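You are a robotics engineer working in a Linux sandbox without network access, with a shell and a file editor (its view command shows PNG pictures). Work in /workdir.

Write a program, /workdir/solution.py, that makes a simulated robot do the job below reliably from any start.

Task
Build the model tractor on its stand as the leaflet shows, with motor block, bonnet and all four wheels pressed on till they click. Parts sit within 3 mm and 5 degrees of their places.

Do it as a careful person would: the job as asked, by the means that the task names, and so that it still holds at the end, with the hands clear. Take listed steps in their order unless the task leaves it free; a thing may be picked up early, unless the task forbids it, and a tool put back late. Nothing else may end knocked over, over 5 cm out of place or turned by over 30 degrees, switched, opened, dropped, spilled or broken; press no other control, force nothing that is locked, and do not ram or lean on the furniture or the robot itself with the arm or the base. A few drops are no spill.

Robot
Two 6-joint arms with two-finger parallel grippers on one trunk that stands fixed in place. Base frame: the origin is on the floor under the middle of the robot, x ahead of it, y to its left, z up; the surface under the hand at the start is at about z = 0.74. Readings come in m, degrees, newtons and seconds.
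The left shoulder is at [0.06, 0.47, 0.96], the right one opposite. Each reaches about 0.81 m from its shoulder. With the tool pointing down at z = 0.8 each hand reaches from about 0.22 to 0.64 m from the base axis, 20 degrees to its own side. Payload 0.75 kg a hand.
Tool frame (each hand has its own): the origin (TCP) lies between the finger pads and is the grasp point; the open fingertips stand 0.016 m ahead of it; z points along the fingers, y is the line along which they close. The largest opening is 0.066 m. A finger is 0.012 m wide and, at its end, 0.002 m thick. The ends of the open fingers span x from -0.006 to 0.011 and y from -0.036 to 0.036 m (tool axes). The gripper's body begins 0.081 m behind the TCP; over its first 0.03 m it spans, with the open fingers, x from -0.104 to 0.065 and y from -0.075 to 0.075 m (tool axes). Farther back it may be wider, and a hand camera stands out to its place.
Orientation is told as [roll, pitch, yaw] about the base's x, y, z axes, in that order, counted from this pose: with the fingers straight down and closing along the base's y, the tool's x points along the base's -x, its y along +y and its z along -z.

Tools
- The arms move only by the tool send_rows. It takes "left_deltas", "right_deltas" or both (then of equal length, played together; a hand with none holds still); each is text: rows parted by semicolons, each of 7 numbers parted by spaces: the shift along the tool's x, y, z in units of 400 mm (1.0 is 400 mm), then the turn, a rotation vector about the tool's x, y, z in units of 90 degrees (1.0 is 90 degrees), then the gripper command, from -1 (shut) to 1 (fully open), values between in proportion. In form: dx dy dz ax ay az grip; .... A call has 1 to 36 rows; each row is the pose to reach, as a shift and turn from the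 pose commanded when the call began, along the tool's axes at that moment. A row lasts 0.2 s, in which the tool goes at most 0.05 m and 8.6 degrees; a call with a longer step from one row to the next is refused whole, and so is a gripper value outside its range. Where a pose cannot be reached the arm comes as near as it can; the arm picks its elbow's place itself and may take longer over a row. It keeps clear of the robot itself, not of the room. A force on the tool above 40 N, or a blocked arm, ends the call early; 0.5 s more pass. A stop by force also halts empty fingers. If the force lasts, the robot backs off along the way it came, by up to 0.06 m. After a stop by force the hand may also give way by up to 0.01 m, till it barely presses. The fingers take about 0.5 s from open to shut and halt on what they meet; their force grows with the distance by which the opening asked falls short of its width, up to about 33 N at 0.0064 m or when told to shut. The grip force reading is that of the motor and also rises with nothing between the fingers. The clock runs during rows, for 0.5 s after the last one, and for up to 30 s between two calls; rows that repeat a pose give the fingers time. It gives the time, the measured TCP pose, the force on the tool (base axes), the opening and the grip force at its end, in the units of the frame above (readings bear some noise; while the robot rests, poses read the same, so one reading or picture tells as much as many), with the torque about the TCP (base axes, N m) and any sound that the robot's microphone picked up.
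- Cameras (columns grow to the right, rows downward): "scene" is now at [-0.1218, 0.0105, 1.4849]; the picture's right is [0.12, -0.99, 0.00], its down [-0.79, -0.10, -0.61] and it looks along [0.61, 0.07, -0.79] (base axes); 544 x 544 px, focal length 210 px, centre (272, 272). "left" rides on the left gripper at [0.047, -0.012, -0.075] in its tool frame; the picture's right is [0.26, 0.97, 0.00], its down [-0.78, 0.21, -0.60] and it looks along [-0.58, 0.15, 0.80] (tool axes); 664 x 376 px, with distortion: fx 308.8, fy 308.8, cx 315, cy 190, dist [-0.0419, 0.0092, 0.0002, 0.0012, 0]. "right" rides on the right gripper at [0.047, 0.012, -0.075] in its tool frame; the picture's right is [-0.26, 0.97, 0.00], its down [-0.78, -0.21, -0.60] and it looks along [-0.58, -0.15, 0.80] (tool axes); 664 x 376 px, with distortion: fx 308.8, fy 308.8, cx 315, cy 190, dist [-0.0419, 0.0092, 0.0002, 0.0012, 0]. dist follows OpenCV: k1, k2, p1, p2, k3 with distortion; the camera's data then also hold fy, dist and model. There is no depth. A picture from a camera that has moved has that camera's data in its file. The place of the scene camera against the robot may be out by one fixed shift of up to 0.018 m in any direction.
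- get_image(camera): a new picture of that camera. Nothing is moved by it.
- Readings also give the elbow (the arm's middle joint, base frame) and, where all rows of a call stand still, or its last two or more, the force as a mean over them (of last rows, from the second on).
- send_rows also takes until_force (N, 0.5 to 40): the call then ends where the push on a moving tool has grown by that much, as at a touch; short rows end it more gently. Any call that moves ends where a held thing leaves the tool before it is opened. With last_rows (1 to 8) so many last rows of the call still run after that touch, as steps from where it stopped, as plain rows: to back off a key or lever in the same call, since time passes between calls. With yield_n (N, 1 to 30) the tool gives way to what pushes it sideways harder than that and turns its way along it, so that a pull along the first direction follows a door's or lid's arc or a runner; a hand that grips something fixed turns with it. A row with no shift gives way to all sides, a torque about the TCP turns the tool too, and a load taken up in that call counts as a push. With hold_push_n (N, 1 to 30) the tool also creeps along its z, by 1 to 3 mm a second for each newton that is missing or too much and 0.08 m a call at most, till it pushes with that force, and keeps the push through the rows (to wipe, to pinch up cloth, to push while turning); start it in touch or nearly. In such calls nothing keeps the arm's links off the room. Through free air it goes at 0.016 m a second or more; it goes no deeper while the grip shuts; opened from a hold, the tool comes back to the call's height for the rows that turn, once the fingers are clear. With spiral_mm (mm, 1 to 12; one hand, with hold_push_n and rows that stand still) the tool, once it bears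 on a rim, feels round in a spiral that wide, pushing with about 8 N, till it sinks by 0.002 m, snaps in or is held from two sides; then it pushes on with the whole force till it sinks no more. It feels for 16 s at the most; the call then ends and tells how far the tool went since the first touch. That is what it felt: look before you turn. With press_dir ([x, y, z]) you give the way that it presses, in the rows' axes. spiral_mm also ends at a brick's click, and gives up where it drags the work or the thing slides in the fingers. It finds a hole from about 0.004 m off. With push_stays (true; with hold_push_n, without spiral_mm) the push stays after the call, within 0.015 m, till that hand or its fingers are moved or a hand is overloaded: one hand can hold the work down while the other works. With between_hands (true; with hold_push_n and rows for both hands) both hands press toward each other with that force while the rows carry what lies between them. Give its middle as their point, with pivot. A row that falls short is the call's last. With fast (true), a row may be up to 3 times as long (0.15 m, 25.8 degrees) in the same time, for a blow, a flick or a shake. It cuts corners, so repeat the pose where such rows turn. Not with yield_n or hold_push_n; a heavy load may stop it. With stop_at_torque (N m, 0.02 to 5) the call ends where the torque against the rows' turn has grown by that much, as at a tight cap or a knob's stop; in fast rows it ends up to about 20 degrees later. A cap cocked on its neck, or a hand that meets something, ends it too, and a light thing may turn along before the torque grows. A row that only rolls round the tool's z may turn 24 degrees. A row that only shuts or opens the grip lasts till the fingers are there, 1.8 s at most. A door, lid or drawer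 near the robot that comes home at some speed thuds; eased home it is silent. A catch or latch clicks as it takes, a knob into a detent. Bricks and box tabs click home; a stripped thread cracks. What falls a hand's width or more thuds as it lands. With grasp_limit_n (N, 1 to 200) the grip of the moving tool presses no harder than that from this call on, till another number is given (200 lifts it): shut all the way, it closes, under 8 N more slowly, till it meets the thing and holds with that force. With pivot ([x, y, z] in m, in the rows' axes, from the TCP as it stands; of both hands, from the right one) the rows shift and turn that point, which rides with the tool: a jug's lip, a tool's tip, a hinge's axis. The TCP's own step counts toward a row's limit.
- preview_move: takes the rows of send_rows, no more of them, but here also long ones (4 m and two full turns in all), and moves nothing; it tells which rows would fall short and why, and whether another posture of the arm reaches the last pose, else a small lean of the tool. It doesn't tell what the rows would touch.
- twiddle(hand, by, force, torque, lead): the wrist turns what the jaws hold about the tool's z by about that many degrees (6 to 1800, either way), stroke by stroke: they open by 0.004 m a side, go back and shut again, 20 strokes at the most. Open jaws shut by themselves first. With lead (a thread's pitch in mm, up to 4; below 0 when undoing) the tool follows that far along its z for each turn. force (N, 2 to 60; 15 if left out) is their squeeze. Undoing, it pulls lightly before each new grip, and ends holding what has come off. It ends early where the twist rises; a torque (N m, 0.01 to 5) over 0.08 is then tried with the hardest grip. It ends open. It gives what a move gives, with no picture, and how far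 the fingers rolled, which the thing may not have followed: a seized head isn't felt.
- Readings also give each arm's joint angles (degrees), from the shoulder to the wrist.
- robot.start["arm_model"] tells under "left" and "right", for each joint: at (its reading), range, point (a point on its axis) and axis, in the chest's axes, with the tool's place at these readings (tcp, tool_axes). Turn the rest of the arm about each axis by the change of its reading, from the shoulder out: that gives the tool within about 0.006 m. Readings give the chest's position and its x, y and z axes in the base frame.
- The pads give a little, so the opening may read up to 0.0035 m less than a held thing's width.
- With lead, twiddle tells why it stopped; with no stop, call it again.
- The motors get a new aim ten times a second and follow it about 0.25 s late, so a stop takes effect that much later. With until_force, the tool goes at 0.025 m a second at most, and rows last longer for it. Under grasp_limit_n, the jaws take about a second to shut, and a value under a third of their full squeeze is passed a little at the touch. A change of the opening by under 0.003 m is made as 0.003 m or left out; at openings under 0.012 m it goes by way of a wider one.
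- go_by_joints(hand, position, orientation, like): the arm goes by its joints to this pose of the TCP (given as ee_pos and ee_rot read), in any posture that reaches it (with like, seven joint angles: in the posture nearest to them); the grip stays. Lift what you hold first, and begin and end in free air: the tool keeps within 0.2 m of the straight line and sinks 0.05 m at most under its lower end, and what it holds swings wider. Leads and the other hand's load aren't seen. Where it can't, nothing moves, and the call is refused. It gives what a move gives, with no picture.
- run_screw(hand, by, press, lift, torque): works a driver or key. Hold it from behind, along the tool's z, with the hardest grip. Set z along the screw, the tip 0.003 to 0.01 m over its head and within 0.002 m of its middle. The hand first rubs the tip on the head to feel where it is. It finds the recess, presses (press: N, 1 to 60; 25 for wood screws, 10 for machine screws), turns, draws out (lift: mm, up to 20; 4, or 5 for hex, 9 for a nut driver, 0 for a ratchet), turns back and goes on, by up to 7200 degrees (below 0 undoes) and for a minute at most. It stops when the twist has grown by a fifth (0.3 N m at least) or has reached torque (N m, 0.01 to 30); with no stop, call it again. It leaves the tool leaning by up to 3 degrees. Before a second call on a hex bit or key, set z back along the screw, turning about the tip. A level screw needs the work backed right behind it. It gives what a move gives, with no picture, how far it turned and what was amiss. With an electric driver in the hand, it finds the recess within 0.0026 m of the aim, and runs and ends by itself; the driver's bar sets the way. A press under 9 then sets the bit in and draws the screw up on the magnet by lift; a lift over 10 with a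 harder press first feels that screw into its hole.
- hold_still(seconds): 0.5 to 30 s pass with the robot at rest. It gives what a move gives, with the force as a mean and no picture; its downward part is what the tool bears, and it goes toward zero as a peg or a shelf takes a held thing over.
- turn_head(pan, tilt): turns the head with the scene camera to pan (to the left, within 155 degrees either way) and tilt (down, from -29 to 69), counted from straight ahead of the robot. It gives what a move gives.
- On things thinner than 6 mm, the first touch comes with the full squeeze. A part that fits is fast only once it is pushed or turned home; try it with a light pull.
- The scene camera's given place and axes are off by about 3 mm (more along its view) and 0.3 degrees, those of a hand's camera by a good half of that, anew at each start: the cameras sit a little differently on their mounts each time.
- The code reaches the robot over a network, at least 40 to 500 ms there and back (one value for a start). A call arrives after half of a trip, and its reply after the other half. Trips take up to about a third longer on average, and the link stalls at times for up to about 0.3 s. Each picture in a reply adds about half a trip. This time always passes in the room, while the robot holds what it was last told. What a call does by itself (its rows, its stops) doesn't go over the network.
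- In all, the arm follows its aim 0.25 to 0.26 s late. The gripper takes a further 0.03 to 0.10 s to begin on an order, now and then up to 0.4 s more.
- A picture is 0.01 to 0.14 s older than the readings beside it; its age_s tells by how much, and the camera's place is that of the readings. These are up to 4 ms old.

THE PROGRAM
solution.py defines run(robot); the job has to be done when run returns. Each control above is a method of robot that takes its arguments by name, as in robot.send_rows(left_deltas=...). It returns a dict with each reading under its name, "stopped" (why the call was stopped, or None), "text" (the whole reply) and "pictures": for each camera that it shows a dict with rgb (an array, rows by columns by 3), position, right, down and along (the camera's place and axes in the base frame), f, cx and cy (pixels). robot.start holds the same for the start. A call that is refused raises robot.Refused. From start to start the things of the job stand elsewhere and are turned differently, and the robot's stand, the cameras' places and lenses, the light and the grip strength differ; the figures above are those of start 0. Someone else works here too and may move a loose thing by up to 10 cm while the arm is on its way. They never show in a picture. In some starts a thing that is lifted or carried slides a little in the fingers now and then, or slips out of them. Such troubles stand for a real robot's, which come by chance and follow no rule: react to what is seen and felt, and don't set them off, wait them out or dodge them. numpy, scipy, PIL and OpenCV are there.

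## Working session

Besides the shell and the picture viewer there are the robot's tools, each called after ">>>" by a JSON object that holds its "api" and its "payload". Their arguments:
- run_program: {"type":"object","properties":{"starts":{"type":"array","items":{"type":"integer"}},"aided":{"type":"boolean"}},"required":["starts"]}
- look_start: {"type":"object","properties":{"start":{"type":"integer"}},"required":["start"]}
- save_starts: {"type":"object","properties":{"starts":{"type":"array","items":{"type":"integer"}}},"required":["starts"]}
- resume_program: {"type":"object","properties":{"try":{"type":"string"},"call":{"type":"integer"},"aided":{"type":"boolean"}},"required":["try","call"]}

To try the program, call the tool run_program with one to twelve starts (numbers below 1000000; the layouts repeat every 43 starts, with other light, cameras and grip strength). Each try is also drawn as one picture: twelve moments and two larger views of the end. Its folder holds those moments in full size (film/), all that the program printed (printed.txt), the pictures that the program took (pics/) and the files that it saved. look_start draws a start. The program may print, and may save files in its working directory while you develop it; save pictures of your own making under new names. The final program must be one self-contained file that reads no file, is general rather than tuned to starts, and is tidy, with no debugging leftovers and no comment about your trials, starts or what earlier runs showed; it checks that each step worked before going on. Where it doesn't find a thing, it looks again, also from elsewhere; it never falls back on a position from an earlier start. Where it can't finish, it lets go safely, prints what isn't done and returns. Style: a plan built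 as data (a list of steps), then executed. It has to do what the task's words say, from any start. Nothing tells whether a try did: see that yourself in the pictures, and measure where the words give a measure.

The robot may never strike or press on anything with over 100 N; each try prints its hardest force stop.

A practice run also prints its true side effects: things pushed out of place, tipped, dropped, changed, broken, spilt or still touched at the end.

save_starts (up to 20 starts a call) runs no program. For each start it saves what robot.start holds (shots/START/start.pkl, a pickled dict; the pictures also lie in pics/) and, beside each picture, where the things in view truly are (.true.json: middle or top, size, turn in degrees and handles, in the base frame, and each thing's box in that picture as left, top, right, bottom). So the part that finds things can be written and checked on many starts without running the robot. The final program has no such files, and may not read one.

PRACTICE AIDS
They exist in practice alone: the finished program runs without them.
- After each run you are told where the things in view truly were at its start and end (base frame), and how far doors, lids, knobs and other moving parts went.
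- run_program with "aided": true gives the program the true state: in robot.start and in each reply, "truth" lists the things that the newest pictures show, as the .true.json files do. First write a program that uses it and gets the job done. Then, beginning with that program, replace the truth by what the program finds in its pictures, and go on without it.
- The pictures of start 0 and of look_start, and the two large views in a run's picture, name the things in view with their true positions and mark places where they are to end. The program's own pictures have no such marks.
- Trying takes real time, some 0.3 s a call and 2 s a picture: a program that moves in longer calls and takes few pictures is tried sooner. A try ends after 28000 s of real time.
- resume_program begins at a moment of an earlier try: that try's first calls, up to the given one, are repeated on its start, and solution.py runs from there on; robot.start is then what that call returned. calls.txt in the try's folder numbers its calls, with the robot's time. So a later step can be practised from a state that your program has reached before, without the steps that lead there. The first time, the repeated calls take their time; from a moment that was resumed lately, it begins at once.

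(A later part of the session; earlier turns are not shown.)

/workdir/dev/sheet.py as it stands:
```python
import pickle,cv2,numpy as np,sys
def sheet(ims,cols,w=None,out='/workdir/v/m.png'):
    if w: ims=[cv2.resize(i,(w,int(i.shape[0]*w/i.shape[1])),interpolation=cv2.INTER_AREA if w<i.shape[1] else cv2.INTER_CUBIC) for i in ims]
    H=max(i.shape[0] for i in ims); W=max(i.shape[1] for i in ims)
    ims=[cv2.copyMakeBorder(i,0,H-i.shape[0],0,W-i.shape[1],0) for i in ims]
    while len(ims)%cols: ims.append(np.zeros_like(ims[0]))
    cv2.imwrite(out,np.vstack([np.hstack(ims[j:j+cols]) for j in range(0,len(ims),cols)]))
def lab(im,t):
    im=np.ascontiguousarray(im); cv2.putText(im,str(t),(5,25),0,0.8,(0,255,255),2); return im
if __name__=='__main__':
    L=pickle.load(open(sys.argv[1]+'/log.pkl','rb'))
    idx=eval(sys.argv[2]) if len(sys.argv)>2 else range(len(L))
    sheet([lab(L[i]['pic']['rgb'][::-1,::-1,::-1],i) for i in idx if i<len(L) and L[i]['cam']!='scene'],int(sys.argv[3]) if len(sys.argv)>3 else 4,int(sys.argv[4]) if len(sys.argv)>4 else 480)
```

```bash
cd /workdir && cat src/c1_models.py src/h_ways.py; cat dev/wd.py
```

```text
# ---------------------------------------------------------------- the kit
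# The tractor's axes: x to its front, y to its left, z up from the table under the middle of the stand.
# Each part has its origin on its socket face and goes on along its own -z.

SIDES = (1, -1)


def slab(x0, x1, half_width, z0, z1, colour, radius=0.0):
    return box(x0, x1, -half_width, half_width, z0, z1, colour, radius)


def socket(x, y, radius=2.7):
    return spot((x, y, 0), -Z, radius, 'black', 10)


def tube(points, radius, colour):
    return [rod(a, b, radius, colour) for a, b in zip(points, points[1:])]


def chassis():
    solids = [slab(-105.0, 105.0, 62.0, 0, 8.0, 'blue', 0.4), slab(-9, 75.9, 12.9, 52.8, 66.0, 'frame', 1),
              slab(73, 96.5, 12.0, 48.6, 56.0, 'frame', 0.8), slab(-93.3, -8.7, 15.2, 52.1, 80.2, 'frame', 2.8),
              slab(-105.4, -93, 4.8, 56.0, 59.0, 'black', 0.5), slab(54.3, 62.3, 33.0, 44.0, 52.0, 'frame', 0.8),
              peg(5.0, 0, 66), peg(41.0, 0, 66, 4.0), peg(-54.6, 0, 80), peg(-66.6, 0, 80)]
    for x in (-61.0, 26.0):
        solids += [lathe((x, 0, 8), Z, [(0, 11.3), (4.8, 6.0)], 'steel', 20), rod((x, 0, 12), (x, 0, 53), 5.8, 'steel')]
    for side in SIDES:
        out = side * Y
        solids += [box(-75.0, -47.0, side * 13, side * 34.7, 74.3, 80.2, 'frame', 0.8),
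                   box(-32.8, -8.4, side * 15, side * 32.5, 57.5, 59.9, 'black', 0.4),
                   lathe((-61, 0, 66), out, [(15, 10.7), (35.0, 8.0)], 'frame', 18),
                   lathe((-61, 0, 66), out, [(35, 6.0), (37.6, 6.0)], 'steel', 18),
                   lathe((58.3, 0, 48), out, [(32, 5.9), (35.0, 5.9)], 'steel', 18),
                   peg(-61, side * 38.0, 66, 3, 16.5, out), peg(58.3, side * 36.0, 48, 3, 9.6, out)]
        solids += [peg(x, side * y, z) for x, y, z in ((64.3, 7.1, 66), (87.7, 6.6, 56), (-20.0, 6.8, 80),
                                                       (-86.3, 9.1, 80), (-69.1, 27.3, 80), (-53.0, 27.3, 80))]
    return solids


def motor():
    solids = [slab(-28.8, 28.8, 11.9, 0, 22.0, 'grey', 1.2), slab(-26.6, 26.6, 9.7, 20, 30.0, 'grey', 1.2),
              peg(15.0, 0, 30, 3.0), peg(-15.0, 0, 30, 2.0), socket(18, 0, 4.1), socket(-18, 0),
              rod((-20.8, 11.8, 19.1), (20.8, 11.8, 19.1), 2.1, 'copper'),
              rod((-23.7, 11.2, 7.0), (-8.0, 11.2, 7.0), 3.0, 'black'), rod((15.9, 11.3, 3.1), (15.9, 11.3, 12.4), 2.7, 'cream')]
    return solids + [rod((x, 11.8, 19), (x, 11.8, 25.2), 1.5, 'copper') for x in np.linspace(-19.3, 19.3, 4)]


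def grille():
    solids = [slab(-7.7, 7.7, 15.0, 0, 30.0, 'cream', 1.2), slab(7.5, 8.6, 11.8, 3.2, 27.2, 'bars')]
    for side in SIDES:
        solids += [lathe((0, side * 18.2, 21.0), X, [(2.2, 0.7), (5.4, 3.3), (8.1, 3.6)], 'black'), socket(0, side * 7.1)]
    return solids


COLUMN = shift(-4.9, 0, 30) @ turn(Y, -24.2) @ shift(z=6.1)


def dash():
    column = [lathe((0, 0, 0), Z, [(-8, 4.1), (0, 4.1)], 'black'), peg(0, 0, 0)]
    return [slab(-9.9, 9.9, 14.9, 0, 30.0, 'teal', 1.8), slab(-10.3, -9.9, 11.9, 17.2, 26.8, 'bars'),
            lathe((4.6, -8.7, 30), Z, [(0, 2.0), (1.6, 2.0)], 'steel'), socket(0, 6.8), socket(0, -6.8),
            *(solid.at(COLUMN) for solid in column)]


def bonnet():
    def section(x, half_width, height, radius):
        shoulder = [(x, half_width - radius + radius * np.cos(t), height - radius + radius * np.sin(t))
                    for t in np.radians([0, 30, 60, 90])]
        half = [(x, half_width, 0)] + shoulder
        return half + [(x, -y, z) for x, y, z in half[::-1]]

    sections = [section(-40.5, 16.0, 14.0, 5.6), section(34.0, 16.0, 14.0, 5.6), section(37.3, 15.5, 13.2, 5.6),
                section(39.7, 14.2, 11.0, 4.5), section(40.5, 12.4, 8.0, 2.8)]
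    stripes = [box(-36.0, 32.0, side * 15.9, side * 16.4, 3.0, 5.5, 'cream') for side in SIDES]
    return [Solid(np.array(sections, float), 'teal'), peg(-15.8, -4.8, 14), peg(18.7, 4.8, 14),
            socket(5.6, 0, 3.2), socket(-24.4, 0, 2.2), *stripes]


def wheel(radius, width, rim, bevel):
    tread = [(0, radius - bevel), (bevel, radius), (width - bevel, radius), (width, radius - bevel)]
    return [lathe((0, 0, 0), Z, tread, 'black', 36), spot((0, 0, 0), -Z, rim, 'cream', 28),
            spot((0, 0, width), Z, rim, 'cream', 28), spot((0, 0, -0.2), -Z, 3.1, 'black')]


def rear_wheel():
    return wheel(41.8, 21.0, 27.0, 4.0)


def front_wheel():
    return wheel(23.9, 13.0, 15.5, 2.6)


def ballast():
    plates = [box(-8.9, 8.9, y - 2.3, y + 2.3, 1.2, 17.8, 'yellow', 0.6) for y in np.linspace(-14.7, 14.7, 6)]
    return plates + [slab(-8.2, 8.2, 16, 0, 16.2, 'yellow'), slab(-8.9, 8.9, 17, 0, 1.6, 'yellow', 0.4), socket(0, 6.6), socket(0, -6.6)]


def seat():
    back = slab(-2.5, 2.5, 13.8, 0, 17.0, 'brown', 1.9).at(shift(-12.3, 0, 18.0) @ turn(Y, -2.6))
    return [slab(-11.4, 11.4, 7.9, 0, 12.5, 'black', 0.8), slab(-13.1, 13.2, 15.0, 12.5, 18.6, 'brown', 2.5), back]


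def mudguard():
    outer, inner = ([(r * np.sin(t), r * np.cos(t) - 13.8) for t in np.radians(np.linspace(-35.5, 35.5, 9))]
                    for r in (48.2, 46.6))
    roof = [prism([inner[i], outer[i], outer[i + 1], inner[i + 1]], 7.1, 24.6, 'teal') for i in range(8)]
    return [box(-13.9, 13.9, -7.1, 7.1, 0, 14.6, 'teal', 1), prism(inner + [(12.5, 0), (-12.5, 0)], 7.1, 8.9, 'teal'),
            lathe((0, 15.7, 34.4), Z, [(0, 1.9), (1.6, 1.9)], 'orange'), socket(8, 2.8), socket(-8, 2.8), *roof]


def roll_bar():
    half = [(16.1, 10), (16.1, 34.0), (21.6, 46.5), (21.6, 70.8), (19.8, 75.2), (15.4, 77.0)]
    points = [(0, y, z) for y, z in half] + [(0, -y, z) for y, z in half[::-1]]
    return [slab(-5.0, 5.0, 19.1, 0, 10.8, 'black', 0.6), *tube(points, 2.8, 'black')]


def steering_wheel():
    rim = [(14.7 * np.cos(t), 14.7 * np.sin(t), 15.4) for t in np.linspace(0, 2 * np.pi, 19)]
    return [lathe((0, 0, 0), Z, [(0, 4.9), (11.7, 4.9)], 'black', 16), *tube(rim, 1.5, 'black')]


def air_cleaner():
    return [lathe((0, 0, 0), Z, [(0, 5.8), (15.2, 5.8)], 'red', 18), socket(0, 0),
            lathe((0, 0, 0), Z, [(15.1, 7.9), (20.4, 7.9), (21.4, 5.5), (22.0, 2)], 'red', 18)]


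def exhaust():
    return [lathe((0, 0, 0), Z, [(0, 6.1), (27.4, 6.1), (30.9, 2.5)], 'pipe', 16),
            lathe((0, 0, 0), Z, [(30.9, 2.5), (47.6, 2.5)], 'pipe'), socket(0, 0)]


def fingers(gap):
    """Both fingers in the tool's axes."""
    tip, middle, root = ([(x0, inner, z), (x1, inner, z), (x1, outer, z), (x0, outer, z)] for z, x0, x1, inner, outer in
                         ((16.4, -2.0, 8.0, 0, 1.7), (-30, -18.5, 17.6, 4.5, 21.3), (-70, -33.0, 26.1, 8.3, 34.5)))
    finger = [Solid(np.array([tip, middle]), 'black'), Solid(np.array([middle, root]), 'black'),
              lathe((15.2, 6, -53.2), Y, [(0, 13.3), (18.9, 13.3)], 'black', 16)]
    return [solid.at(np.diag([1, side, 1, 1]) @ shift(y=gap / 2)) for side in SIDES for solid in finger]


def hand(gap):
    """Fingers, rail, camera, motor housing and wrist."""
    return fingers(gap) + [slab(-36, 36, 78, -135, -70, 'black'), slab(25, 68, 28, -92, -60, 'black'),
                           slab(-108, -30, 35, -160, -81, 'black'), slab(-38, 38, 38, -240, -130, 'black')]


# ---------------------------------------------------------------- choosing how to take a part to its place

REGRASP, LEEWAY = 45.0, 1.8
SKEWS = [(shift(*FINGERTIP) @ turn(X, degrees) @ shift(*-FINGERTIP), 5 * abs(degrees)) for degrees in (0, 12, -12)]


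def strain(arm, tools, upright=0.006):
    """What is to be said against each of these tool poses; infinite where the arm cannot work there."""
    lean = np.degrees(np.arccos(np.clip(-tools[..., 2, 2], -1, 1)))
    spare = np.min([arm.spare(near) for near in (tools, tools @ shift(z=-30), shift(z=30) @ tools)], axis=0)
    return np.where((spare > 0) & (lean < 76), upright * lean ** 2 + np.interp(spare, (0, 8, 20), (30, 6, 0)), np.inf)


@dataclass
class Hold:
    """An arm's tool pose on a part that stands at some pose."""
    cost: float
    arm: Arm = None
    where: np.ndarray = None
    tool: np.ndarray = None
    grasp: Grasp = None


NO_HOLD = Hold(np.inf)


class Planner:
    """Finds the cheapest chain of grasps, with stops on the table between them if need be. It works on a graph whose
    nodes are the goal, each arm with each grasp, and the stops. The links between grasps and stops are at first costed
    with only the table in the way, and are checked against the things around when a chain is to use them."""

    def __init__(self, arms, kind, goal, stops, space, shunned):
        """goal: the pose at which the part is to end. stops: gives (pose, cost) for places to set it down."""
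        self.arms, self.kind, self.goal, self.space, self.find_stops = arms, kind, goal, space, stops
        self.rooms, self.checked, self.stops = {}, set(), None
        self.holders = list(itertools.product(arms, kind.grasps))
        self.costs = np.array([grasp.cost + sum(max(0, 30 - 0.6 * apart(grasp.tool, bad.tool)[1]) for bad in shunned)
                               for _, grasp in self.holders])
        self.finish = np.array([self.to_goal(arm, grasp).cost for arm, grasp in self.holders])
        self.onward = self.finish

    def hold(self, arm, where, grasp, fitting=False, leeway=0.0, skew=np.eye(4)):
        """The best way to have this grasp on the part at this pose. What was planned with a margin is later
        allowed some leeway. Fingers that come askew turn the part square as they close."""
        wheres = where @ self.kind.likenesses
        tools = wheres @ grasp.tool @ skew
        costs = strain(arm, tools, 0.03 if fitting else 0.006)
        hand = hand_model(min(WIDEST, grasp.width + (4 if fitting else 8)))
        for index in np.argsort(costs)[:min(6, (costs < 150).sum())]:
            tool, room = tools[index], 15.0
            for near in (tool, tool @ shift(z=-22), moved(tool, where[:3, 2] * 14 if fitting else Z * 14)):
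                room = room if room < 0.5 - leeway else min(room, self.room(hand, near))
            if room >= 0.5 - leeway:
                return Hold(costs[index] + 5 * max(0, 4 - room), arm, wheres[index], tool, grasp)
        return NO_HOLD

    def room(self, hand, tool):
        key = hand, tool.tobytes()
        if key not in self.rooms:
            self.rooms[key] = self.space.room(hand, tool)
        return self.rooms[key]

    def to_goal(self, arm, grasp, leeway=0.0):
        return self.hold(arm, self.goal, grasp, True, leeway) if grasp.builds else NO_HOLD

    def rough(self, where, leeway=0.0, skew=np.eye(4)):
        """For each arm with each grasp, the cost at this pose with only the table in the way."""
        usable = self.kind.clearances(tuple(where[2, :3].round(3))) > 1.5 - leeway
        likeness, grasp = np.nonzero(usable)
        tools = (where @ self.kind.likenesses)[likeness] @ self.kind.tools[grasp] @ skew
        costs = np.full((len(self.arms), *usable.shape), np.inf)
        costs[:, usable] = [strain(arm, tools) for arm in self.arms]
        return costs.min(1).ravel()

    def link_stops(self):
        """Builds the graph; its links lead away from the goal, which is the last node."""
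        if self.stops is not None:
            return
        stops = list(self.find_stops())
        self.stops = np.reshape([where for where, _ in stops], (-1, 4, 4))
        puts = np.reshape([self.rough(where) for where in self.stops], (-1, len(self.holders))) + 1
        picks = puts + self.costs + REGRASP + np.array([cost for _, cost in stops])[:, None]
        links = np.zeros((len(self.holders) + len(stops) + 1,) * 2, np.float32)
        held, resting = slice(len(self.holders)), slice(len(self.holders), -1)
        links[-1, held], links[held, resting], links[resting, held] = self.finish + 1, picks.T, puts
        self.links = csr_matrix(np.where(np.isfinite(links), links, 0))
        self.reckon()

    def reckon(self):
        self.onward, self.next = dijkstra(self.links, indices=self.links.shape[0] - 1, return_predecessors=True)

    def proven(self, node):
        """Checks the cheapest chain from this node. False if it has turned out dearer than reckoned."""
        dearer = False
        while self.stops is not None and self.next[node] < len(self.next) - 1 and len(self.checked) < 2500:
            holder, stop = sorted((node, self.next[node]))
            if (holder, stop) not in self.checked:
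                self.checked.add((holder, stop))
                arm, grasp = self.holders[holder]
                more = self.hold(arm, self.stops[stop - len(self.holders)], grasp).cost + 1 - self.links[stop, holder]
                if more > 3:
                    self.links[stop, holder] += more
                    self.links[holder, stop] += more
                    dearer = True
            node = self.next[node]
        if dearer:
            self.reckon()
        return not dearer

    def cheapest(self, bounds, nodes, find_hold):
        """The best of some first moves, each with a lower bound of its cost and the node to which it leads."""
        holds = {}
        while np.isfinite(totals := bounds + self.onward[nodes]).any():
            index = totals.argmin()
            if index not in holds:
                holds[index], bounds[index] = find_hold(index)
            elif self.proven(nodes[index]):
                return replace(holds[index], cost=totals[index])
        return NO_HOLD

    def first_pick(self, where):
        def find_hold(index):
            (skew, cost), (arm, grasp) = SKEWS[index // len(self.holders)], self.holders[nodes[index]]
            hold = self.hold(arm, where, grasp, leeway=LEEWAY, skew=skew)
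            return hold, hold.cost + cost + self.costs[nodes[index]]

        bounds = np.concatenate([self.rough(where, LEEWAY, skew) + cost + self.costs for skew, cost in SKEWS])
        nodes = np.arange(len(bounds)) % len(self.holders)
        return self.cheapest(bounds, nodes, find_hold)

    def pick(self, where):
        """How best to take the part from this pose."""
        direct = self.first_pick(where)
        if direct.cost < 1.4 * REGRASP:
            return direct
        self.link_stops()
        return self.first_pick(where)

    def stop(self, arm, grasp):
        """Where best to set down a part that is held by this grasp."""
        def find_hold(index):
            hold = self.hold(arm, self.stops[index], grasp, leeway=1.5 * LEEWAY)
            return hold, hold.cost

        self.link_stops()
        bounds = strain(arm, self.stops[:, None] @ self.kind.likenesses @ grasp.tool).min(1)
        return self.cheapest(bounds, len(self.holders) + np.arange(len(self.stops)), find_hold)
exec(open('/workdir/dev/wr.py').read())
out=[]; runs=sorted(os.path.basename(d) for d in glob.glob(D+'runs/01[3456]_start*'))[int(ARGS[0])::2]
for run in runs:
    count={}
    for i in inspections(run):
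        k=i['kind']; count[k]=count.get(k,0)+1
        if count[k]>(2 if k in WHEELS else 4) and not (run=='015_start0' and k is REAR_WHEEL): continue
        if k.name in('roll bar','steering wheel','exhaust','air cleaner'): continue
        for which in ('ps','more'):
            if len(i[which])<2: continue
            P=[mk(p) for p in i[which][-2:]]; s=Search(P,k,apply(i['where'],k.model.middle))
            if len(s.pictures)<2: continue
            ways=[]
            for flip in [np.eye(4)]+list(k.flips):
                w=s.polished(i['where']@flip); model=k.model
                if any(k.alike(w.pose,x['pose'],30) for x in ways): continue
                slack=adjoint(shift(*model.middle))@spread(1,1)@adjoint(shift(*model.middle)).T; per=[]
                for pic in s.pictures:
                    f=fit_edges(pic,model,inverse(pic.pose)@w.pose,slack,(3,2))
                    W=Window(pic,apply(f.in_camera,model.middle),model.reach+5,max(.8,model.reach/30)); full=W.match(model,f.in_camera,slide=False)[0]
                    W.edges*=0; col=W.match(model,f.in_camera,slide=False)[0]
                    per.append(dict(inc=f.in_camera,support=f.support,edges=f.edges,col=col,edge=full-col,sock=socket_evidence(pic,k,pic.pose@f.in_camera),pic=[p['call'] for p,q in zip(i[which][-2:],P) if q is pic][0]))
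                ways.append(dict(pose=w.pose,score=w.score,per=per))
            out.append(dict(run=run,call=i['call'],which=which,kind=k.name,where=i['where'],truth=i['truth'],ways=ways))
    pickle.dump(out,open(f'/tmp/wd{ARGS[0]}.pkl','wb'))
print('done')
```

```bash
cd /workdir && cat src/d_vision.py dev/hooks2.py dev/x5.py
```

```text
# ---------------------------------------------------------------- pictures

TABLE, BOARD = 740.0, 749.0


class Picture:
    """A camera picture with its lens, its colours measured against white, and where it was taken from."""

    def __init__(self, data):
        self.rgb = np.array(data['rgb'], np.float32)
        self.height, self.width = self.rgb.shape[:2]
        self.focal = data['f']
        self.matrix = np.array([[data['f'], 0, data['cx']], [0, data.get('fy', data['f']), data['cy']], [0, 0, 1.0]])
        self.lens = np.array(data.get('dist', np.zeros(5)), float)
        self.read_pose = squared_up([data['right'], data['down'], data['along']], np.array(data['position']) * 1000)
        self.pose = self.read_pose
        self.white = np.full(3, 200.0, np.float32)
        self.blocked = np.full((self.height, self.width), np.inf, np.float32)

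    def project(self, points):
        """Pixels of points given in the camera's axes."""
        flat = points[..., :2] / np.maximum(points[..., 2:], 1.0)
        x, y = flat[..., 0], flat[..., 1]
        k1, k2, p1, p2, k3 = self.lens
        r = np.minimum(x * x + y * y, 3.0)
        swell = 1 + r * (k1 + r * (k2 + r * k3))
        bent = np.stack([x * swell + 2 * p1 * x * y + p2 * (r + 2 * x * x),
                         y * swell + 2 * p2 * x * y + p1 * (r + 2 * y * y)], -1)
        return bent * self.matrix.diagonal()[:2] + self.matrix[:2, 2]

    def rays(self, pixels):
        flat = cv2.undistortPoints(np.asarray(pixels, float).reshape(-1, 1, 2), self.matrix, self.lens)[:, 0]
        return unit(np.c_[flat, np.ones(len(flat))])

    def shows(self, pixels, distance=1000.0, margin=3):
        """Which pixels lie in the picture and, at that distance, are not behind anything known."""
        u = np.clip(np.rint(pixels[..., 0]).astype(int), 0, self.width - 1)
        v = np.clip(np.rint(pixels[..., 1]).astype(int), 0, self.height - 1)
        inside = (u >= margin) & (u < self.width - margin) & (v >= margin) & (v < self.height - margin)
        return inside & (self.blocked[v, u] > distance)

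    def block(self, model, where):
        """Notes how far away a known thing is in each pixel that it covers."""
        in_camera = inverse(self.pose) @ where
        corners = self.project(apply(in_camera, model.corners))
        left, top = np.maximum(corners.min(0) - 8, 0).astype(int)
        right, bottom = np.minimum(corners.max(0) + 8, (self.width, self.height)).astype(int)
        if right > left + 2 and bottom > top + 2 and apply(in_camera, model.corners)[:, 2].max() > 0:
            grid = np.mgrid[top:bottom:2, left:right:2][::-1].transpose(1, 2, 0) + 0.5
            depth = model.cast(inverse(in_camera)[:3, 3], self.rays(grid) @ in_camera[:3, :3])[0].astype(np.float32)
            depth = depth.reshape(grid.shape[:2]).repeat(2, 0).repeat(2, 1)[:bottom - top, :right - left]
            patch = self.blocked[top:bottom, left:right]
            np.minimum(patch, cv2.erode(depth, np.ones((5, 5))), out=patch)

    def without(self, things):
        """A copy in which these things count as blocking the view."""
        picture = copy.copy(self)
        picture.blocked = self.blocked.copy()
        for thing in things:
            picture.block(thing.model.without_plate, thing.pose)
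        return picture

    def pixels_of(self, points):
        return self.project(apply(inverse(self.pose), points))

    def ground(self, pixels, height=TABLE):
        """Where the rays through these pixels meet a level plane."""
        rays = self.rays(pixels) @ self.pose[:3, :3].T
        return self.pose[:3, 3] + rays * ((height - self.pose[2, 3]) / np.minimum(rays[:, 2:], -0.01))

    def grid(self, step):
        return np.mgrid[step // 2:self.height:step, step // 2:self.width:step][::-1].transpose(1, 2, 0)

    def sample(self, pixels):
        return cv2.remap(self.rgb, pixels.astype(np.float32), None, cv2.INTER_LINEAR, borderMode=cv2.BORDER_REPLICATE)

    def restore_red(self):
        """Where the red is clipped, gives warm colours the red that goes with their green and blue."""
        red, green, blue = np.moveaxis(self.rgb / self.white, -1, 0)
        warmth = np.clip(0.6 * np.log((green + 0.05) / (blue + 0.05)), 0, 0.15)
        clipped = np.clip((self.rgb[..., 0] - 238) / 10, 0, 1)
        self.rgb[..., 0] += clipped * np.maximum(green * np.exp(warmth) - red, 0) * self.white[0]

    def tones(self, rgb):
        """Log brightness and two log colour ratios against white."""
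        r, g, b = np.moveaxis(np.log((rgb + 6) / (self.white + 6) + 0.03), -1, 0)
        return np.stack([(r + g + b) / 3, r - g, g - b], -1)


def likeness(tones, colours, shade=0.0):
    """From 0 to 1: how well tones fit the colours with these indices, which may lie in some shade."""
    miss = tones - COLOUR_MEANS[colours]
    miss[..., 0] -= np.clip(miss[..., 0], -shade, 0)
    miss /= COLOUR_SPREADS[colours]
    return (1 + (miss * miss).sum(-1) / 8) ** -3


def colour_evidence(tones):
    """For each colour, the log odds against the table, the boards and the stand's plate."""
    fits = likeness(tones[..., None, :], np.arange(len(COLOURS))) * COLOUR_PEAKS
    plate = np.array(COLOUR_NAMES) == 'blue'
    ground = np.maximum(fits[..., -2:].max(-1, keepdims=True), fits[..., plate] * ~plate)
    return np.log((fits + 0.02) / (ground + 0.02)).astype(np.float32)


@dataclass
class Edges:
    """Visible edge points of a model, in its own axes, with the colours on either side."""
    points: np.ndarray
    across: np.ndarray
    inner: np.ndarray
    outer: np.ndarray
    trust: np.ndarray
    source: tuple


def visible_edges(picture, model, in_camera, others=(), spacing=3.0):
    """others: (model, pose in the camera) of things that may hide the model or lie behind it."""
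    eye = inverse(in_camera)[:3, 3]
    points, across, outline, edge, share = model.edges(eye, spacing / picture.focal)
    seen = apply(in_camera, points)
    keep = picture.shows(picture.project(seen), np.linalg.norm(seen, axis=1) - 1.5) & (seen[:, 2] > 25)
    points, across, outline, edge, share = (a[keep] for a in (points, across, outline, edge, share))
    owner = model.owner[edge]
    rays = points + across * 0.2 - eye
    distance = np.linalg.norm(rays, axis=1)
    rays = unit(rays)
    depth, hit, normal = model.cast(eye, rays, owner)
    inner, outer = model.colours[owner], np.where(hit < 0, -1, model.colours[hit])
    for other, other_in_camera in others:
        relative = inverse(other_in_camera) @ in_camera
        other_depth, other_hit, _ = other.cast(apply(relative, eye), rays @ relative[:3, :3].T)
        outer = np.where(other_depth < depth, other.colours[other_hit], outer)
        depth = np.minimum(depth, other_depth)
    outer = np.where(outline, outer, inner)
    flush = np.einsum('eij,ej->ei', model.sides[edge], normal).max(1) > 0.9
    seam = outline & (outer == inner) & (depth < distance + 1.5) & flush
    keep = (depth > distance - 0.8 - model.radii[owner]) & ~seam
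    trust = np.where(outer == inner, np.where(outline, 0.5, 0.35), 1.0)
    return Edges(points[keep], across[keep], inner[keep], outer[keep], trust[keep], (edge[keep], share[keep]))


def match_edges(picture, edges, in_camera, span):
    """Seeks each edge within span pixels across itself. Gives the offsets, their worth and their Jacobian."""
    seen = apply(in_camera, edges.points)
    pixels = picture.project(seen)
    nudged = [picture.project(seen + axis * 0.01) for axis in in_camera[:3, :3].T]
    moves = (np.stack(nudged, -1) - pixels[..., None]) / 0.01
    sight = unit(edges.points - inverse(in_camera)[:3, 3])
    along = unit(np.einsum('nij,nj->ni', moves, np.cross(sight, edges.across)))
    normal = along[:, ::-1] * [1, -1]
    normal *= np.sign(np.einsum('ni,nij,nj->n', normal, moves, edges.across))[:, None]
    steps = np.arange(-span - 3, span + 4)
    line = pixels[:, None] + normal[:, None] * steps[:, None]
    rgb = sum(picture.sample(line + along[:, None] * side) for side in (-1.2, 0, 1.2)) / 3
    slope = np.linalg.norm(rgb[:, 2:] - rgb[:, :-2], axis=2)[:, 1:-1]
    before, here, after = slope[:, :-2], slope[:, 1:-1], slope[:, 2:]
    fine = 0.5 * (before - after) / np.minimum(before - 2 * here + after, -1e-6)
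    offsets = steps[3:-3] + np.clip(fine, -0.5, 0.5)
    contrast = here / (rgb[:, 3:-3].mean(2) + 40)
    worth = contrast ** 2 / (contrast ** 2 + 0.15 ** 2) * ((here >= before) & (here > after))
    tones = picture.tones(rgb)
    inside = likeness(tones, edges.inner[:, None], 0.7)
    outside = np.where(edges.outer[:, None] < 0, 1 - 0.8 * likeness(tones, edges.inner[:, None]),
                       likeness(tones, edges.outer[:, None], 0.7))
    worth *= (0.1 + 0.9 * np.sqrt(inside[:, 1:-5])) * (0.1 + 0.9 * np.sqrt(outside[:, 5:-1]))
    worth *= picture.shows(line[:, 3:-3], np.linalg.norm(seen, axis=1)[:, None] - 1.5)
    best = (worth * np.exp(-(offsets / span) ** 2)).argmax(1)
    rows = np.arange(len(best))
    gradient = np.einsum('ni,nij->nj', normal, moves)
    return offsets[rows, best], worth[rows, best], np.c_[gradient, np.cross(edges.points, gradient)]


@dataclass
class Fit:
    """A model's pose in the camera, how firmly the edges hold it, and the share of them that was found."""
    in_camera: np.ndarray
    information: np.ndarray
    support: float
    edges: int


def fit_edges(picture, model, expected, covariance, spans, start=None, others=(), more_pictures=()):
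    """Draws the model onto the picture's edges, held toward the expected pose by the covariance."""
    fit = Fit(expected if start is None else start, np.zeros((6, 6)), 0.0, 0)
    prior = np.linalg.inv(covariance)
    for span in spans:
        matches = []
        for view in (picture, *more_pictures):
            in_view = inverse(view.pose) @ picture.pose @ fit.in_camera
            edges = visible_edges(view, model, in_view, others)
            if len(edges.points) >= 8:
                matches.append((*match_edges(view, edges, in_view, span), edges.trust))
        if not matches:
            return Fit(fit.in_camera, np.zeros((6, 6)), 0.0, 0)
        offsets, worth, jacobian, trust = map(np.concatenate, zip(*matches))
        worth = worth * trust
        pull = prior @ untwist(inverse(fit.in_camera) @ expected)
        step = np.zeros(6)
        for pass_number in range(1, 6):
            weights = worth / (1 + ((offsets - jacobian @ step) / max(0.8, span / pass_number)) ** 2) ** 2
            weights *= 2 / np.sqrt(1 + weights.sum() / 4)
            information = (jacobian.T * weights) @ jacobian
            step = np.linalg.solve(information + prior + spread(0.1, 60), (jacobian.T * weights) @ offsets + pull)
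        found = worth * np.exp(-(offsets - jacobian @ step) ** 2 / 1.5)
        fit = Fit(fit.in_camera @ twist(step), information, found.sum() / trust.sum(), len(worth))
    return fit


# ---------------------------------------------------------------- searching a picture


def edge_field(image, scale):
    """Edge strength from 0 to 1 as a vector at twice the edge's angle."""
    across, down = (cv2.Sobel(image, cv2.CV_32F, dx, 1 - dx, scale=0.25) for dx in (1, 0))
    strength = (across * across + down * down).sum(2) + scale ** 2
    return np.dstack([(across * across - down * down).sum(2), 2 * (across * down).sum(2)]) / strength[..., None]


class Window:
    """The picture round one line of sight, as evidence for each colour and for edges."""

    def __init__(self, picture, centre, half_width, cell):
        self.axes, self.cell = swing(Z, unit(centre)), float(cell)
        self.half, self.pitch = int(half_width / cell), cell / np.linalg.norm(centre)
        steps = np.arange(-self.half, self.half + 1) * self.pitch
        self.rays = apply(self.axes, unit(np.dstack([*np.meshgrid(steps, steps), np.ones((len(steps),) * 2)])))
        pixels = picture.project(self.rays * 1000)
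        blurred = cv2.GaussianBlur(picture.rgb, (0, 0), max(0.5, 0.45 * self.pitch * picture.focal))
        rgb = cv2.remap(blurred, pixels.astype(np.float32), None, cv2.INTER_LINEAR)
        shown = cv2.erode(picture.shows(pixels, np.linalg.norm(centre) + 150).astype(np.float32), None)[..., None]
        self.evidence = colour_evidence(picture.tones(rgb)) * shown
        self.edges = cv2.GaussianBlur(edge_field(np.log(rgb + 40), 0.15) * shown, (0, 0), 0.7)

    def match(self, model, in_camera, slide=True):
        """The best score for the model, slid across the window if asked, and its pose there."""
        middle = apply(in_camera, model.middle)
        reach = min(self.half, int(model.reach / np.linalg.norm(middle) / self.pitch) + 3) if slide else self.half
        if slide:
            in_camera = swing(unit(middle), self.axes[:3, 2]) @ in_camera
        rays = self.rays[self.half - reach:self.half + reach + 1, self.half - reach:self.half + reach + 1]
        _, hit, normal = model.cast(inverse(in_camera)[:3, 3], rays.reshape(-1, 3) @ in_camera[:3, :3])
        colour = np.where(hit < 0, -1, model.colours[hit]).reshape(rays.shape[:2])
        used = np.unique(model.colours)
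        layers = (colour[..., None] == used).astype(np.float32)
        drawing = np.dstack([layers, 0.25 * normal.reshape(rays.shape) * (colour[..., None] >= 0)]).astype(np.float32)
        template = np.dstack([layers * self.cell ** 2, edge_field(drawing, 0.4) * self.cell * 12])
        image = np.dstack([self.evidence[..., used], self.edges])
        scores = sum(cv2.matchTemplate(image[..., i], template[..., i], cv2.TM_CCORR) for i in range(image.shape[2]))
        row, column = np.unravel_index(scores.argmax(), scores.shape)
        return scores.max(), swing(self.axes[:3, 2], self.rays[row + reach, column + reach]) @ in_camera
NAMES={'grey motor block':MOTOR,'radiator grille':GRILLE,'dash and fuel tank':DASH,'teal bonnet':BONNET,'rear tractor wheel':REAR_WHEEL,'front tractor wheel':FRONT_WHEEL,'front ballast':BALLAST,'brown tractor seat':SEAT,'mudguard':MUDGUARD,'roll bar':ROLL_BAR,'steering wheel':STEERING_WHEEL,'air cleaner':AIR_CLEANER,'exhaust stack':EXHAUST,'tractor chassis on its stand':CHASSIS}
def brief(x):
    if isinstance(x,Thing): return f'{x.kind.name}@{x.middle.round()} tilt{angle(x.pose[:3,2],Z):.0f} yaw{heading(x.pose):.0f}'
    if isinstance(x,Arm): return x.name
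    if isinstance(x,Hold): return f'Hold({x.cost:.0f} {x.arm.name} w{x.grasp.width} tcp{x.tool[:3,3].round()} z{x.tool[:3,2].round(2)} x{x.tool[:3,0].round(1)} inpart z{(inverse(x.where)@x.tool)[:3,2].round(1)} y{(inverse(x.where)@x.tool)[:3,1].round(1)} p{(inverse(x.where)@x.tool)[:3,3].round()})' if x.arm else 'NOHOLD'
    if isinstance(x,(bool,np.bool_,float,int,str)): return str(x)
    if isinstance(x,tuple): return ','.join(map(brief,x))
    return ''
def truth_near(robot,thing):
    ts=[t for t in robot.truth if NAMES.get(t['name']) is thing.kind]
    if not ts: return ''
    t=min(ts,key=lambda t:np.linalg.norm(np.array(t['centre'])*1000-thing.middle))
    return f"TRUE{(np.array(t['centre'])*1000-thing.middle).round()} tilt{t.get('tilt')} yaw{wrap(t.get('yaw',0)-90):.0f}"
def traced(cls,name):
    f=getattr(cls,name)
    def g(self,*a,**k):
        t=time.process_time()
        r=f(self,*a,**k)
        say('<',name,brief(r),*[brief(x)+(' '+truth_near(self.rig.robot,x) if name in('inspect','sits') else '') for x in a if isinstance(x,Thing)],'cpu%.1f'%(time.process_time()-t)); return r
    setattr(cls,name,g)
for n in('pick','put','inspect','survey','sits','refind_chassis'): traced(Builder,n)
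for n in('pick','stop'): traced(Planner,n)
def offs(f):
    o=f.offset; return f'{o[:3,3].round(1)} r{np.degrees(log_rot(o)).round(1)}'
def traced_f(name):
    f=getattr(Fitting,name)
    def g(self,*a,**k):
        r=f(self,*a,**k); rep=LOG['last']
        say('   f.'+name,*a,*k,brief(r),offs(self),'F',np.round(rep[self.arm.name+'_ft_force']),'CLICK' if self.clicked else ''); return r
    setattr(Fitting,name,g)
for n in('watch','witness','push','engage','slide_on','press_home'): traced_f(n)
_bp=Fitting.brace_poses
def brace_poses(self):
    for i,t in enumerate(_bp(self)):
        if i%5==0: say('   brace',apply(inverse(self.bench.chassis.pose)@t,FINGERTIP).round(),t[:3,2].round(2))
        yield t
Fitting.brace_poses=brace_poses
_route=Bench.route
def route(self,arm,goal):
    t=time.process_time(); p,s=_route(self,arm,goal); t=time.process_time()-t
    if s>1 or t>3: say('   route',arm.name,goal[:3,3].round(),'legs',None if p is None else len(p),'short',float(s),'cpu %.1f'%t)
    return p,s
Bench.route=route
_travel=Bench.travel
def travel(self,arm,goal):
    try: _travel(self,arm,goal)
    finally: LOG['marks'].append(('travel',ncall(),arm.name,(arm.pose-goal)[:3,3]))
Bench.travel=travel
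_fco=Fitting.carry_out
def fco(self):
    say('  FITTING',self.part.kind.name,self.arm.name,'z',self.tool_at(0)[:3,2].round(2),'x',self.tool_at(0)[:3,0].round(1)); return _fco(self)
Fitting.carry_out=fco
_creep=Bench.creep
def creep(self,arm,goal):
    _creep(self,arm,goal); say('     creep',(apply(arm.pose,FINGERTIP)-apply(goal,FINGERTIP)).round(1),'%.1f'%apart(arm.pose,goal)[1])
Bench.creep=creep
_measure=Bench.measure
def measure(self,arm,picture,thing,*a,**k):
    before=inverse(arm.camera.pose)@thing.pose
    r=_measure(self,arm,picture,thing,*a,**k)
    LOG['pics'][picture.number].setdefault('tried',[]).append((thing.kind.name,before,inverse(arm.camera.pose)@thing.pose,r,[(p.kind.name,p.place) for p in self.parts if p.place is not None] if thing is self.chassis else []))
    if not r: say('  NOT SEEN',arm.name,thing.kind.name)
    return r
Bench.measure=measure
_rwr=Search.right_way_round
def rwr(self,s):
    ways=_rwr(self,s); say('   ways',*['%.0f/%.2f'%(w.score,w.support) for w in ways[:4]]); return ways
Search.right_way_round=rwr
_grip=Rig.grip
def grip(self,arm,o): _grip(self,arm,o); say('     grip',o,'gap',arm.gap,LOG['last'][arm.name+'_finger_force'])
Rig.grip=grip
_sg=Builder.stand_goal
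def sg(self): g=_sg(self); say('stand',self.chassis.pose[:3,3],heading(self.chassis.pose),'->',g[:3,3],'front',self.ground.front); return g
Builder.stand_goal=sg
def print(*a): say('TROUBLE' if ':' in a[0] else '',*a)
_sightings=Builder.sightings
def sightings(self,part,pictures,near=None):
    t=time.process_time(); r=_sightings(self,part,pictures,near)
    say('< sightings',part.kind.name,*['%s %.0f/%.2f'%(apply(x.pose,part.model.middle).round(),x.score,x.support) for x in r[:3]],'cpu%.1f'%(time.process_time()-t)); return r
Builder.sightings=sightings
def quick_sightings(self,part,pictures,near=None):
    taken=[p.middle for p in self.parts if p.found and p is not part and p.place is None]
    pts=[np.array(t['centre'])*1000 for t in self.rig.robot.all_truth[::-1] if NAMES.get(t['name']) is part.kind]
    pts=[p for p in pts if all(np.linalg.norm(p-q)>25 for q in taken) and p[2]<797]
    if not pts or near is not None: return sightings(self,part,pictures,near)
    search=Search(pictures,part.kind,pts[0])
    return [search.refined(search.guesses(2))] if search.pictures else []
class TimeUp(Exception): pass
CAP=2600
_note=Rig.note
def note(self,reply):
    if reply.get('time_s',0)>CAP: raise TimeUp()
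    return _note(self,reply)
Rig.note=note
def dev_run(robot,b=None,first=0,last=99,most=2):
    b=b or Builder(robot,[s.details[0] for s in PLAN if s.action is Builder.fit]); bad=[]
    try:
        for i,step in list(enumerate(PLAN))[first:last]:
            say('=====',i,step.name)
            if step.action is Builder.check_all and bad: break
            if not b.carry_out(step):
                bad.append(step.name); say('FAILED',step.name)
                if i<3 or len(bad)>=most: break
            checkpoint(b,str(i))
        b.withdraw()
    except TimeUp: bad.append('TIME UP')
    say('END',bad); builtins.print('END',bad)
_fr=Bench.feel_round
def feel_round(self,arm,way,point):
    t=LOG['t']; p=apply(arm.pose,point); _fr(self,arm,way,point); say('   feel_round went',(apply(arm.pose,point)-p).round(1),'press',unit(arm.point_motion(point)[0]@arm.sag(way,point)).round(2),'dt %.0f'%(LOG['t']-t))
Bench.feel_round=feel_round
_ct=Rig.command_together
def ct(self,orders,*a):
    r=_ct(self,orders,*a); rep=LOG['last']
    say('   together',*[f"{apply(x.pose,FINGERTIP).round(1)} F{np.round(rep[x.name+'_ft_force'])}" for x in orders],'clicks',self.clicks); return r
Rig.command_together=ct
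_bo=Squeeze.bearing_on
def bo(self,arm,wheel):
    t=time.process_time(); r=_bo(self,arm,wheel)
    say('   bearing',arm.name,wheel.place[:3,3],'%.0f'%r[0],None if r[1] is None else (r[1][:3,2].round(2),r[1][:3,0].round(1)),'cpu%.1f'%(time.process_time()-t)); return r
Squeeze.bearing_on=bo
Builder.sightings=quick_sightings
ATTEMPTS=3
run=guarded(dev_run)
```

```bash
cd /workdir && cat dev/lib.py | head -40; cat dev/hooks.py | head -90; ls runs | tail -15
```

```text
import pickle,sys,os,time,json,glob,types
D='/workdir/'
def src(*pre):
    return ''.join(open(f).read() for f in sorted(glob.glob(D+'src/*.py')) if os.path.basename(f)[0] in pre or not pre)
sys.path.insert(0,D+'dev')
from sheet import sheet,lab
def loadlog(run): return pickle.load(open(sorted(glob.glob(D+f'runs/{run}*/log.pkl'),key=len)[0],'rb'))


# ================================================================ dev hooks
import builtins, pickle, time, os, sys, traceback, copy, glob
np.set_printoptions(precision=2, suppress=True, linewidth=170)
LOG = dict(calls=[], pics=[], fits=[], marks=[], base=0)
_out = open('dev.txt', 'w', buffering=1)
def ncall(): return LOG['base'] + len(LOG['calls'])
def say(*a):
    builtins.print('%4.0f #%d' % (LOG.get('t', 0), ncall()), *[np.round(x, 2) if isinstance(x, float) else x for x in a], file=_out)
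class Proxy:
    def __init__(s, r): s.r = r; s.start = r.start; s.Refused = r.Refused; s.truth = {}; s.all_truth = []
    def __getattr__(s, name):
        def call(**kw):
            rep = getattr(s.r, name)(**kw)
            LOG['calls'].append((name, kw, {k: v for k, v in rep.items() if k != 'pictures'}))
            LOG['t'] = rep.get('time_s', LOG.get('t', 0))
            if name != 'get_image': LOG['last'] = LOG['calls'][-1][2]
            if rep.get('truth') is not None: s.truth = rep['truth']; s.all_truth += list(s.truth)
            extra = [l for l in rep['text'].split('\n') if l.strip() and not l.startswith(('left_', 'right_', 'left joints', 'right joints', 'chest', 'time_s', 'head pan', 'stops so far'))]
            if extra and name != 'get_image': say('   >>', ' | '.join(extra)[:400])
            if name == 'get_image': LOG['pics'].append(dict(pic={k: v for k, v in rep['pictures'][kw['camera']].items() if k != 'rgb'}, cam=kw['camera'], truth=rep.get('truth'), call=ncall(), fits=[]))
            return rep
        return call
_develop = Rig.develop
def develop(self, arm, picture):
    _develop(self, arm, picture)
    if LOG['pics']: LOG['pics'][-1].update(pose=picture.pose, white=picture.white, gap=arm.gap, mount=arm.camera.local, read=arm.read, tool=arm.pose, other=(self.other(arm).pose, self.other(arm).gap))
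    picture.number = len(LOG['pics']) - 1
    return picture
Rig.develop = develop
_absorb = Belief.absorb
def absorb(self, viewer, frame, fit):
    exp, cov, _ = self.relation(viewer, frame); name = frame.kind.name if hasattr(frame, 'kind') else 'fingers'
    c = shift(*frame.model.middle) if hasattr(frame, 'model') else np.eye(4)
    d = untwist(inverse(exp @ c) @ fit.in_camera @ c)
    _absorb(self, viewer, frame, fit)
    if not fit.edges: return
    LOG['pics'][-1]['fits'].append((name, fit.in_camera, fit.support)); LOG['pics'][-1]['pose2'] = viewer.pose
    say('  saw', viewer.parent.name[0], name, fit.support, fit.edges, d[:3].round(1), np.degrees(d[3:]).round(1))
Belief.absorb = absorb
class Pk(pickle.Pickler):
    def persistent_id(s, o):
        if isinstance(o, Proxy): return 'robot'
        if isinstance(o, type) and globals().get(o.__name__) is o and o.__module__ == Rig.__module__: return o.__name__
        if isinstance(o, Kind): return next(k for k, v in globals().items() if v is o)
def checkpoint(state, tag):
    Pk(open(f'ck_{ncall()}.pkl', 'wb')).dump(state); say('CHECKPOINT', tag, ncall())
def restore(robot, run, call):
    class U(pickle.Unpickler):
        def persistent_load(s, k): return robot if k == 'robot' else globals()[k]
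    LOG['base'] = call
    return U(open(f'/workdir/runs/{run}/ck_{call}.pkl', 'rb')).load()
def guarded(fn):
    def run(robot):
        t = time.time(); c = time.process_time()
        try: fn(Proxy(robot))
        except Exception: say(traceback.format_exc()); builtins.print('EXC', traceback.format_exc()[-80:])
        finally:
            pickle.dump(LOG, open('log.pkl', 'wb')); say('real', time.time() - t, 'cpu', time.process_time() - c)
    return run
015_start4
015_start5
015_start9
016_start0
016_start12
016_start14
016_start19
016_start2
016_start26
016_start3
016_start33
016_start5
016_start7
016_start8
016_start9
```

```bash
cd /workdir && cat runs/016_start*/dev.txt runs/015_start*/dev.txt | grep '>>' | sed -e 's/^.*>> //' -e 's/[0-9.-]\+/N/g' | sort | uniq -c | sort -rn | head -30 | cut -c1-420
```

```text
     49 the right tool went since the first touch: [N, N, N] | stopped in row N (right hand): it sank and bears again, or is held from two sides; the commanded pose is now the measured one
     44 the left tool went since the first touch: [N, N, N] | stopped in row N (left hand): it sank and bears again, or is held from two sides; the commanded pose is now the measured one
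     41 heard: snap
     23 the left tool went since the first touch: [N, N, N]
     15 the right tool went since the first touch: [N, N, N]
     12 stopped in row N (right hand): the force on the tool passed its limit at N N (the readings are from after the stop); the commanded pose is now the measured one
      8 stopped in row N (left hand): the force on the tool passed its limit at N N (the readings are from after the stop); the commanded pose is now the measured one
      4 stopped in row N (right hand): the held thing left the tool; the commanded pose is now the measured one
      4 stopped in row N (left hand): the held thing left the tool; the commanded pose is now the measured one
      4 right hand out of reach, approached as far as the arm can: row N (row N: joint N at its end (N is at the shoulder); short by N m and N degrees)
      3 heard: snap, snap
      2 the left tool went since the first touch: [N, N, N] | stopped in row N (left hand): the arm was blocked; the commanded pose is now the measured one
      2 right hand out of reach, approached as far as the arm can: row N (row N: the arm would meet the other arm; short by N m and N degrees)
      1 the right tool went since the first touch: [N, N, N] | heard: snap | stopped in row N (right hand): the held thing left the tool; the commanded pose is now the measured one
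      1 the left tool went since the first touch: [N, N, N] | heard: snap | stopped in row N (left hand): it sank and bears again, or is held from two sides; the commanded pose is now the measured one
      1 left hand out of reach, approached as far as the arm can: row N (row N: the arm would meet the other arm; short by N m and N degrees)
      1 heard: snap | stopped in row N (right hand): the arm was blocked (hand on something outside); the commanded pose is now the measured one
      1 heard: snap | stopped in row N (left hand): the arm was blocked (hand on something outside); the commanded pose is now the measured one
      1 heard: pop
```

```bash
cd /workdir && python3 dev/en.py 016 2>&1 | tail -70 | cut -c1-200
```

```text
0 ballast#96L (1,-3,8)~(2,2,7)X (0,1,7)~(2,12,7)X (-0,0,8)~(2,11,7)X (-0,-1,8)~(-2,-1,8)X | ballast#164L (-1,-1,8)~(-2,-9,7)X (-3,1,7)~(3,-5,8)X (-2,2,8)~(17,-1,1)X (-2,2,7)~(-1,-8,8)X | seat#232L (0,
12 rear wh#91L (0,0,12) | rear wh#130R (0,-0,12) | front w#192R (0,1,6) | front w#221L (-0,-0,5) | ballast#272L (1,-1,5)~(2,-4,-1) | mudguar#300L (0,1,2)
14 ballast#87L (2,1,2) | seat#133L (-1,0,6)~(0,0,-1) | mudguar#161L (1,-2,9)~(0,0,1) | mudguar#189R (1,-0,5)~(1,0,1) | roll ba#217R (-0,-1,-0)
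19 motor b#147L (-0,0,8)~(-0,1,2) | grille#180L (1,1,4) | dash#207L (1,0,7)~(1,1,0) | bonnet#235R (0,-2,11)~(2,-1,5) | steerin#268R (0,1,8)~(3,2,-0) | air cle#296R (-1,-0,8)~(-0,-2,0) | exhaust#324R (
2 rear wh#94R (1,1,16)~(4,-2,16)X (1,2,16)~(-2,-5,15)X (-0,-1,10) | rear wh#172L (-0,0,16)~(0,0,2) | front w#250R (0,-0,4) | front w#284L (-0,-0,4) | ballast#349L (-1,-3,8)~(2,0,0) | mudguar#377L (1,-
26 rear wh#69L (-2,-0,12) | rear wh#107R (-0,-0,9) | front w#166R (0,1,7)~(0,2,-1) | front w#196L (2,0,4) | ballast#256L (1,4,8)~(0,-0,1) | mudguar#292L (-1,-1,2)
3 rear wh#94L (-0,0,10) | rear wh#132R (-0,2,20)~(-3,-5,18)X (0,0,15)~(1,1,4) | front w#229L (-0,-1,10)~(2,1,9)X (-2,-2,10)~(2,-0,8)X (0,1,8)~(3,2,1) | front w#303R | front w#331R (1,0,8)~(-2,1,5) | b
33 rear wh#91R (-0,-0,15)~(-2,-3,4) | rear wh#138L (-0,-0,11) | front w#194R (0,-0,7)~(0,0,1) | front w#230L | front w#257L (-0,-1,10)~(0,2,4) | ballast#315L (-1,-0,6)~(-0,-0,-0) | mudguar#344R | mudg
5 motor b#113L (1,-0,4) | grille#187L (-1,1,7)~(1,0,-1) | dash#235L (-1,1,7)~(1,-0,0) | bonnet#267R (-2,0,10)~(2,-1,8)X (3,1,10)~(6,4,8)X (0,-1,10)~(4,1,2) | steerin#322R (1,-2,1) | air cle#349R (-0,0
7 motor b#132L (-0,0,11)~(3,-5,8)X (0,0,2) | grille#216L (1,1,6)~(2,-2,-0) | dash#244L (-0,0,8)~(2,-0,0) | bonnet#276R | bonnet#299L (0,1,12)~(7,-4,8)X (0,1,10)~(6,-5,10)X (0,-0,11)~(4,-1,6)X (-0,1,11
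8 ballast#90L (-0,2,5)~(-0,2,-2) | seat#118L (-0,1,8)~(2,-2,-0) | mudguar#146R (-1,-1,9)~(2,-2,2) | mudguar#179L (2,-1,8)~(-0,1,0) | roll ba#208R (-1,2,8)~(1,2,-0)
9 
{'ballast': [15, 2, 7], 'seat': [3, 0, 3], 'mudguard': [12, 5, 12], 'roll bar': [4, 3, 4], 'rear wheel': [13, 7, 10], 'front wheel': [12, 5, 10], 'motor block': [4, 2, 3], 'grille': [3, 1, 3], 'dash':
```

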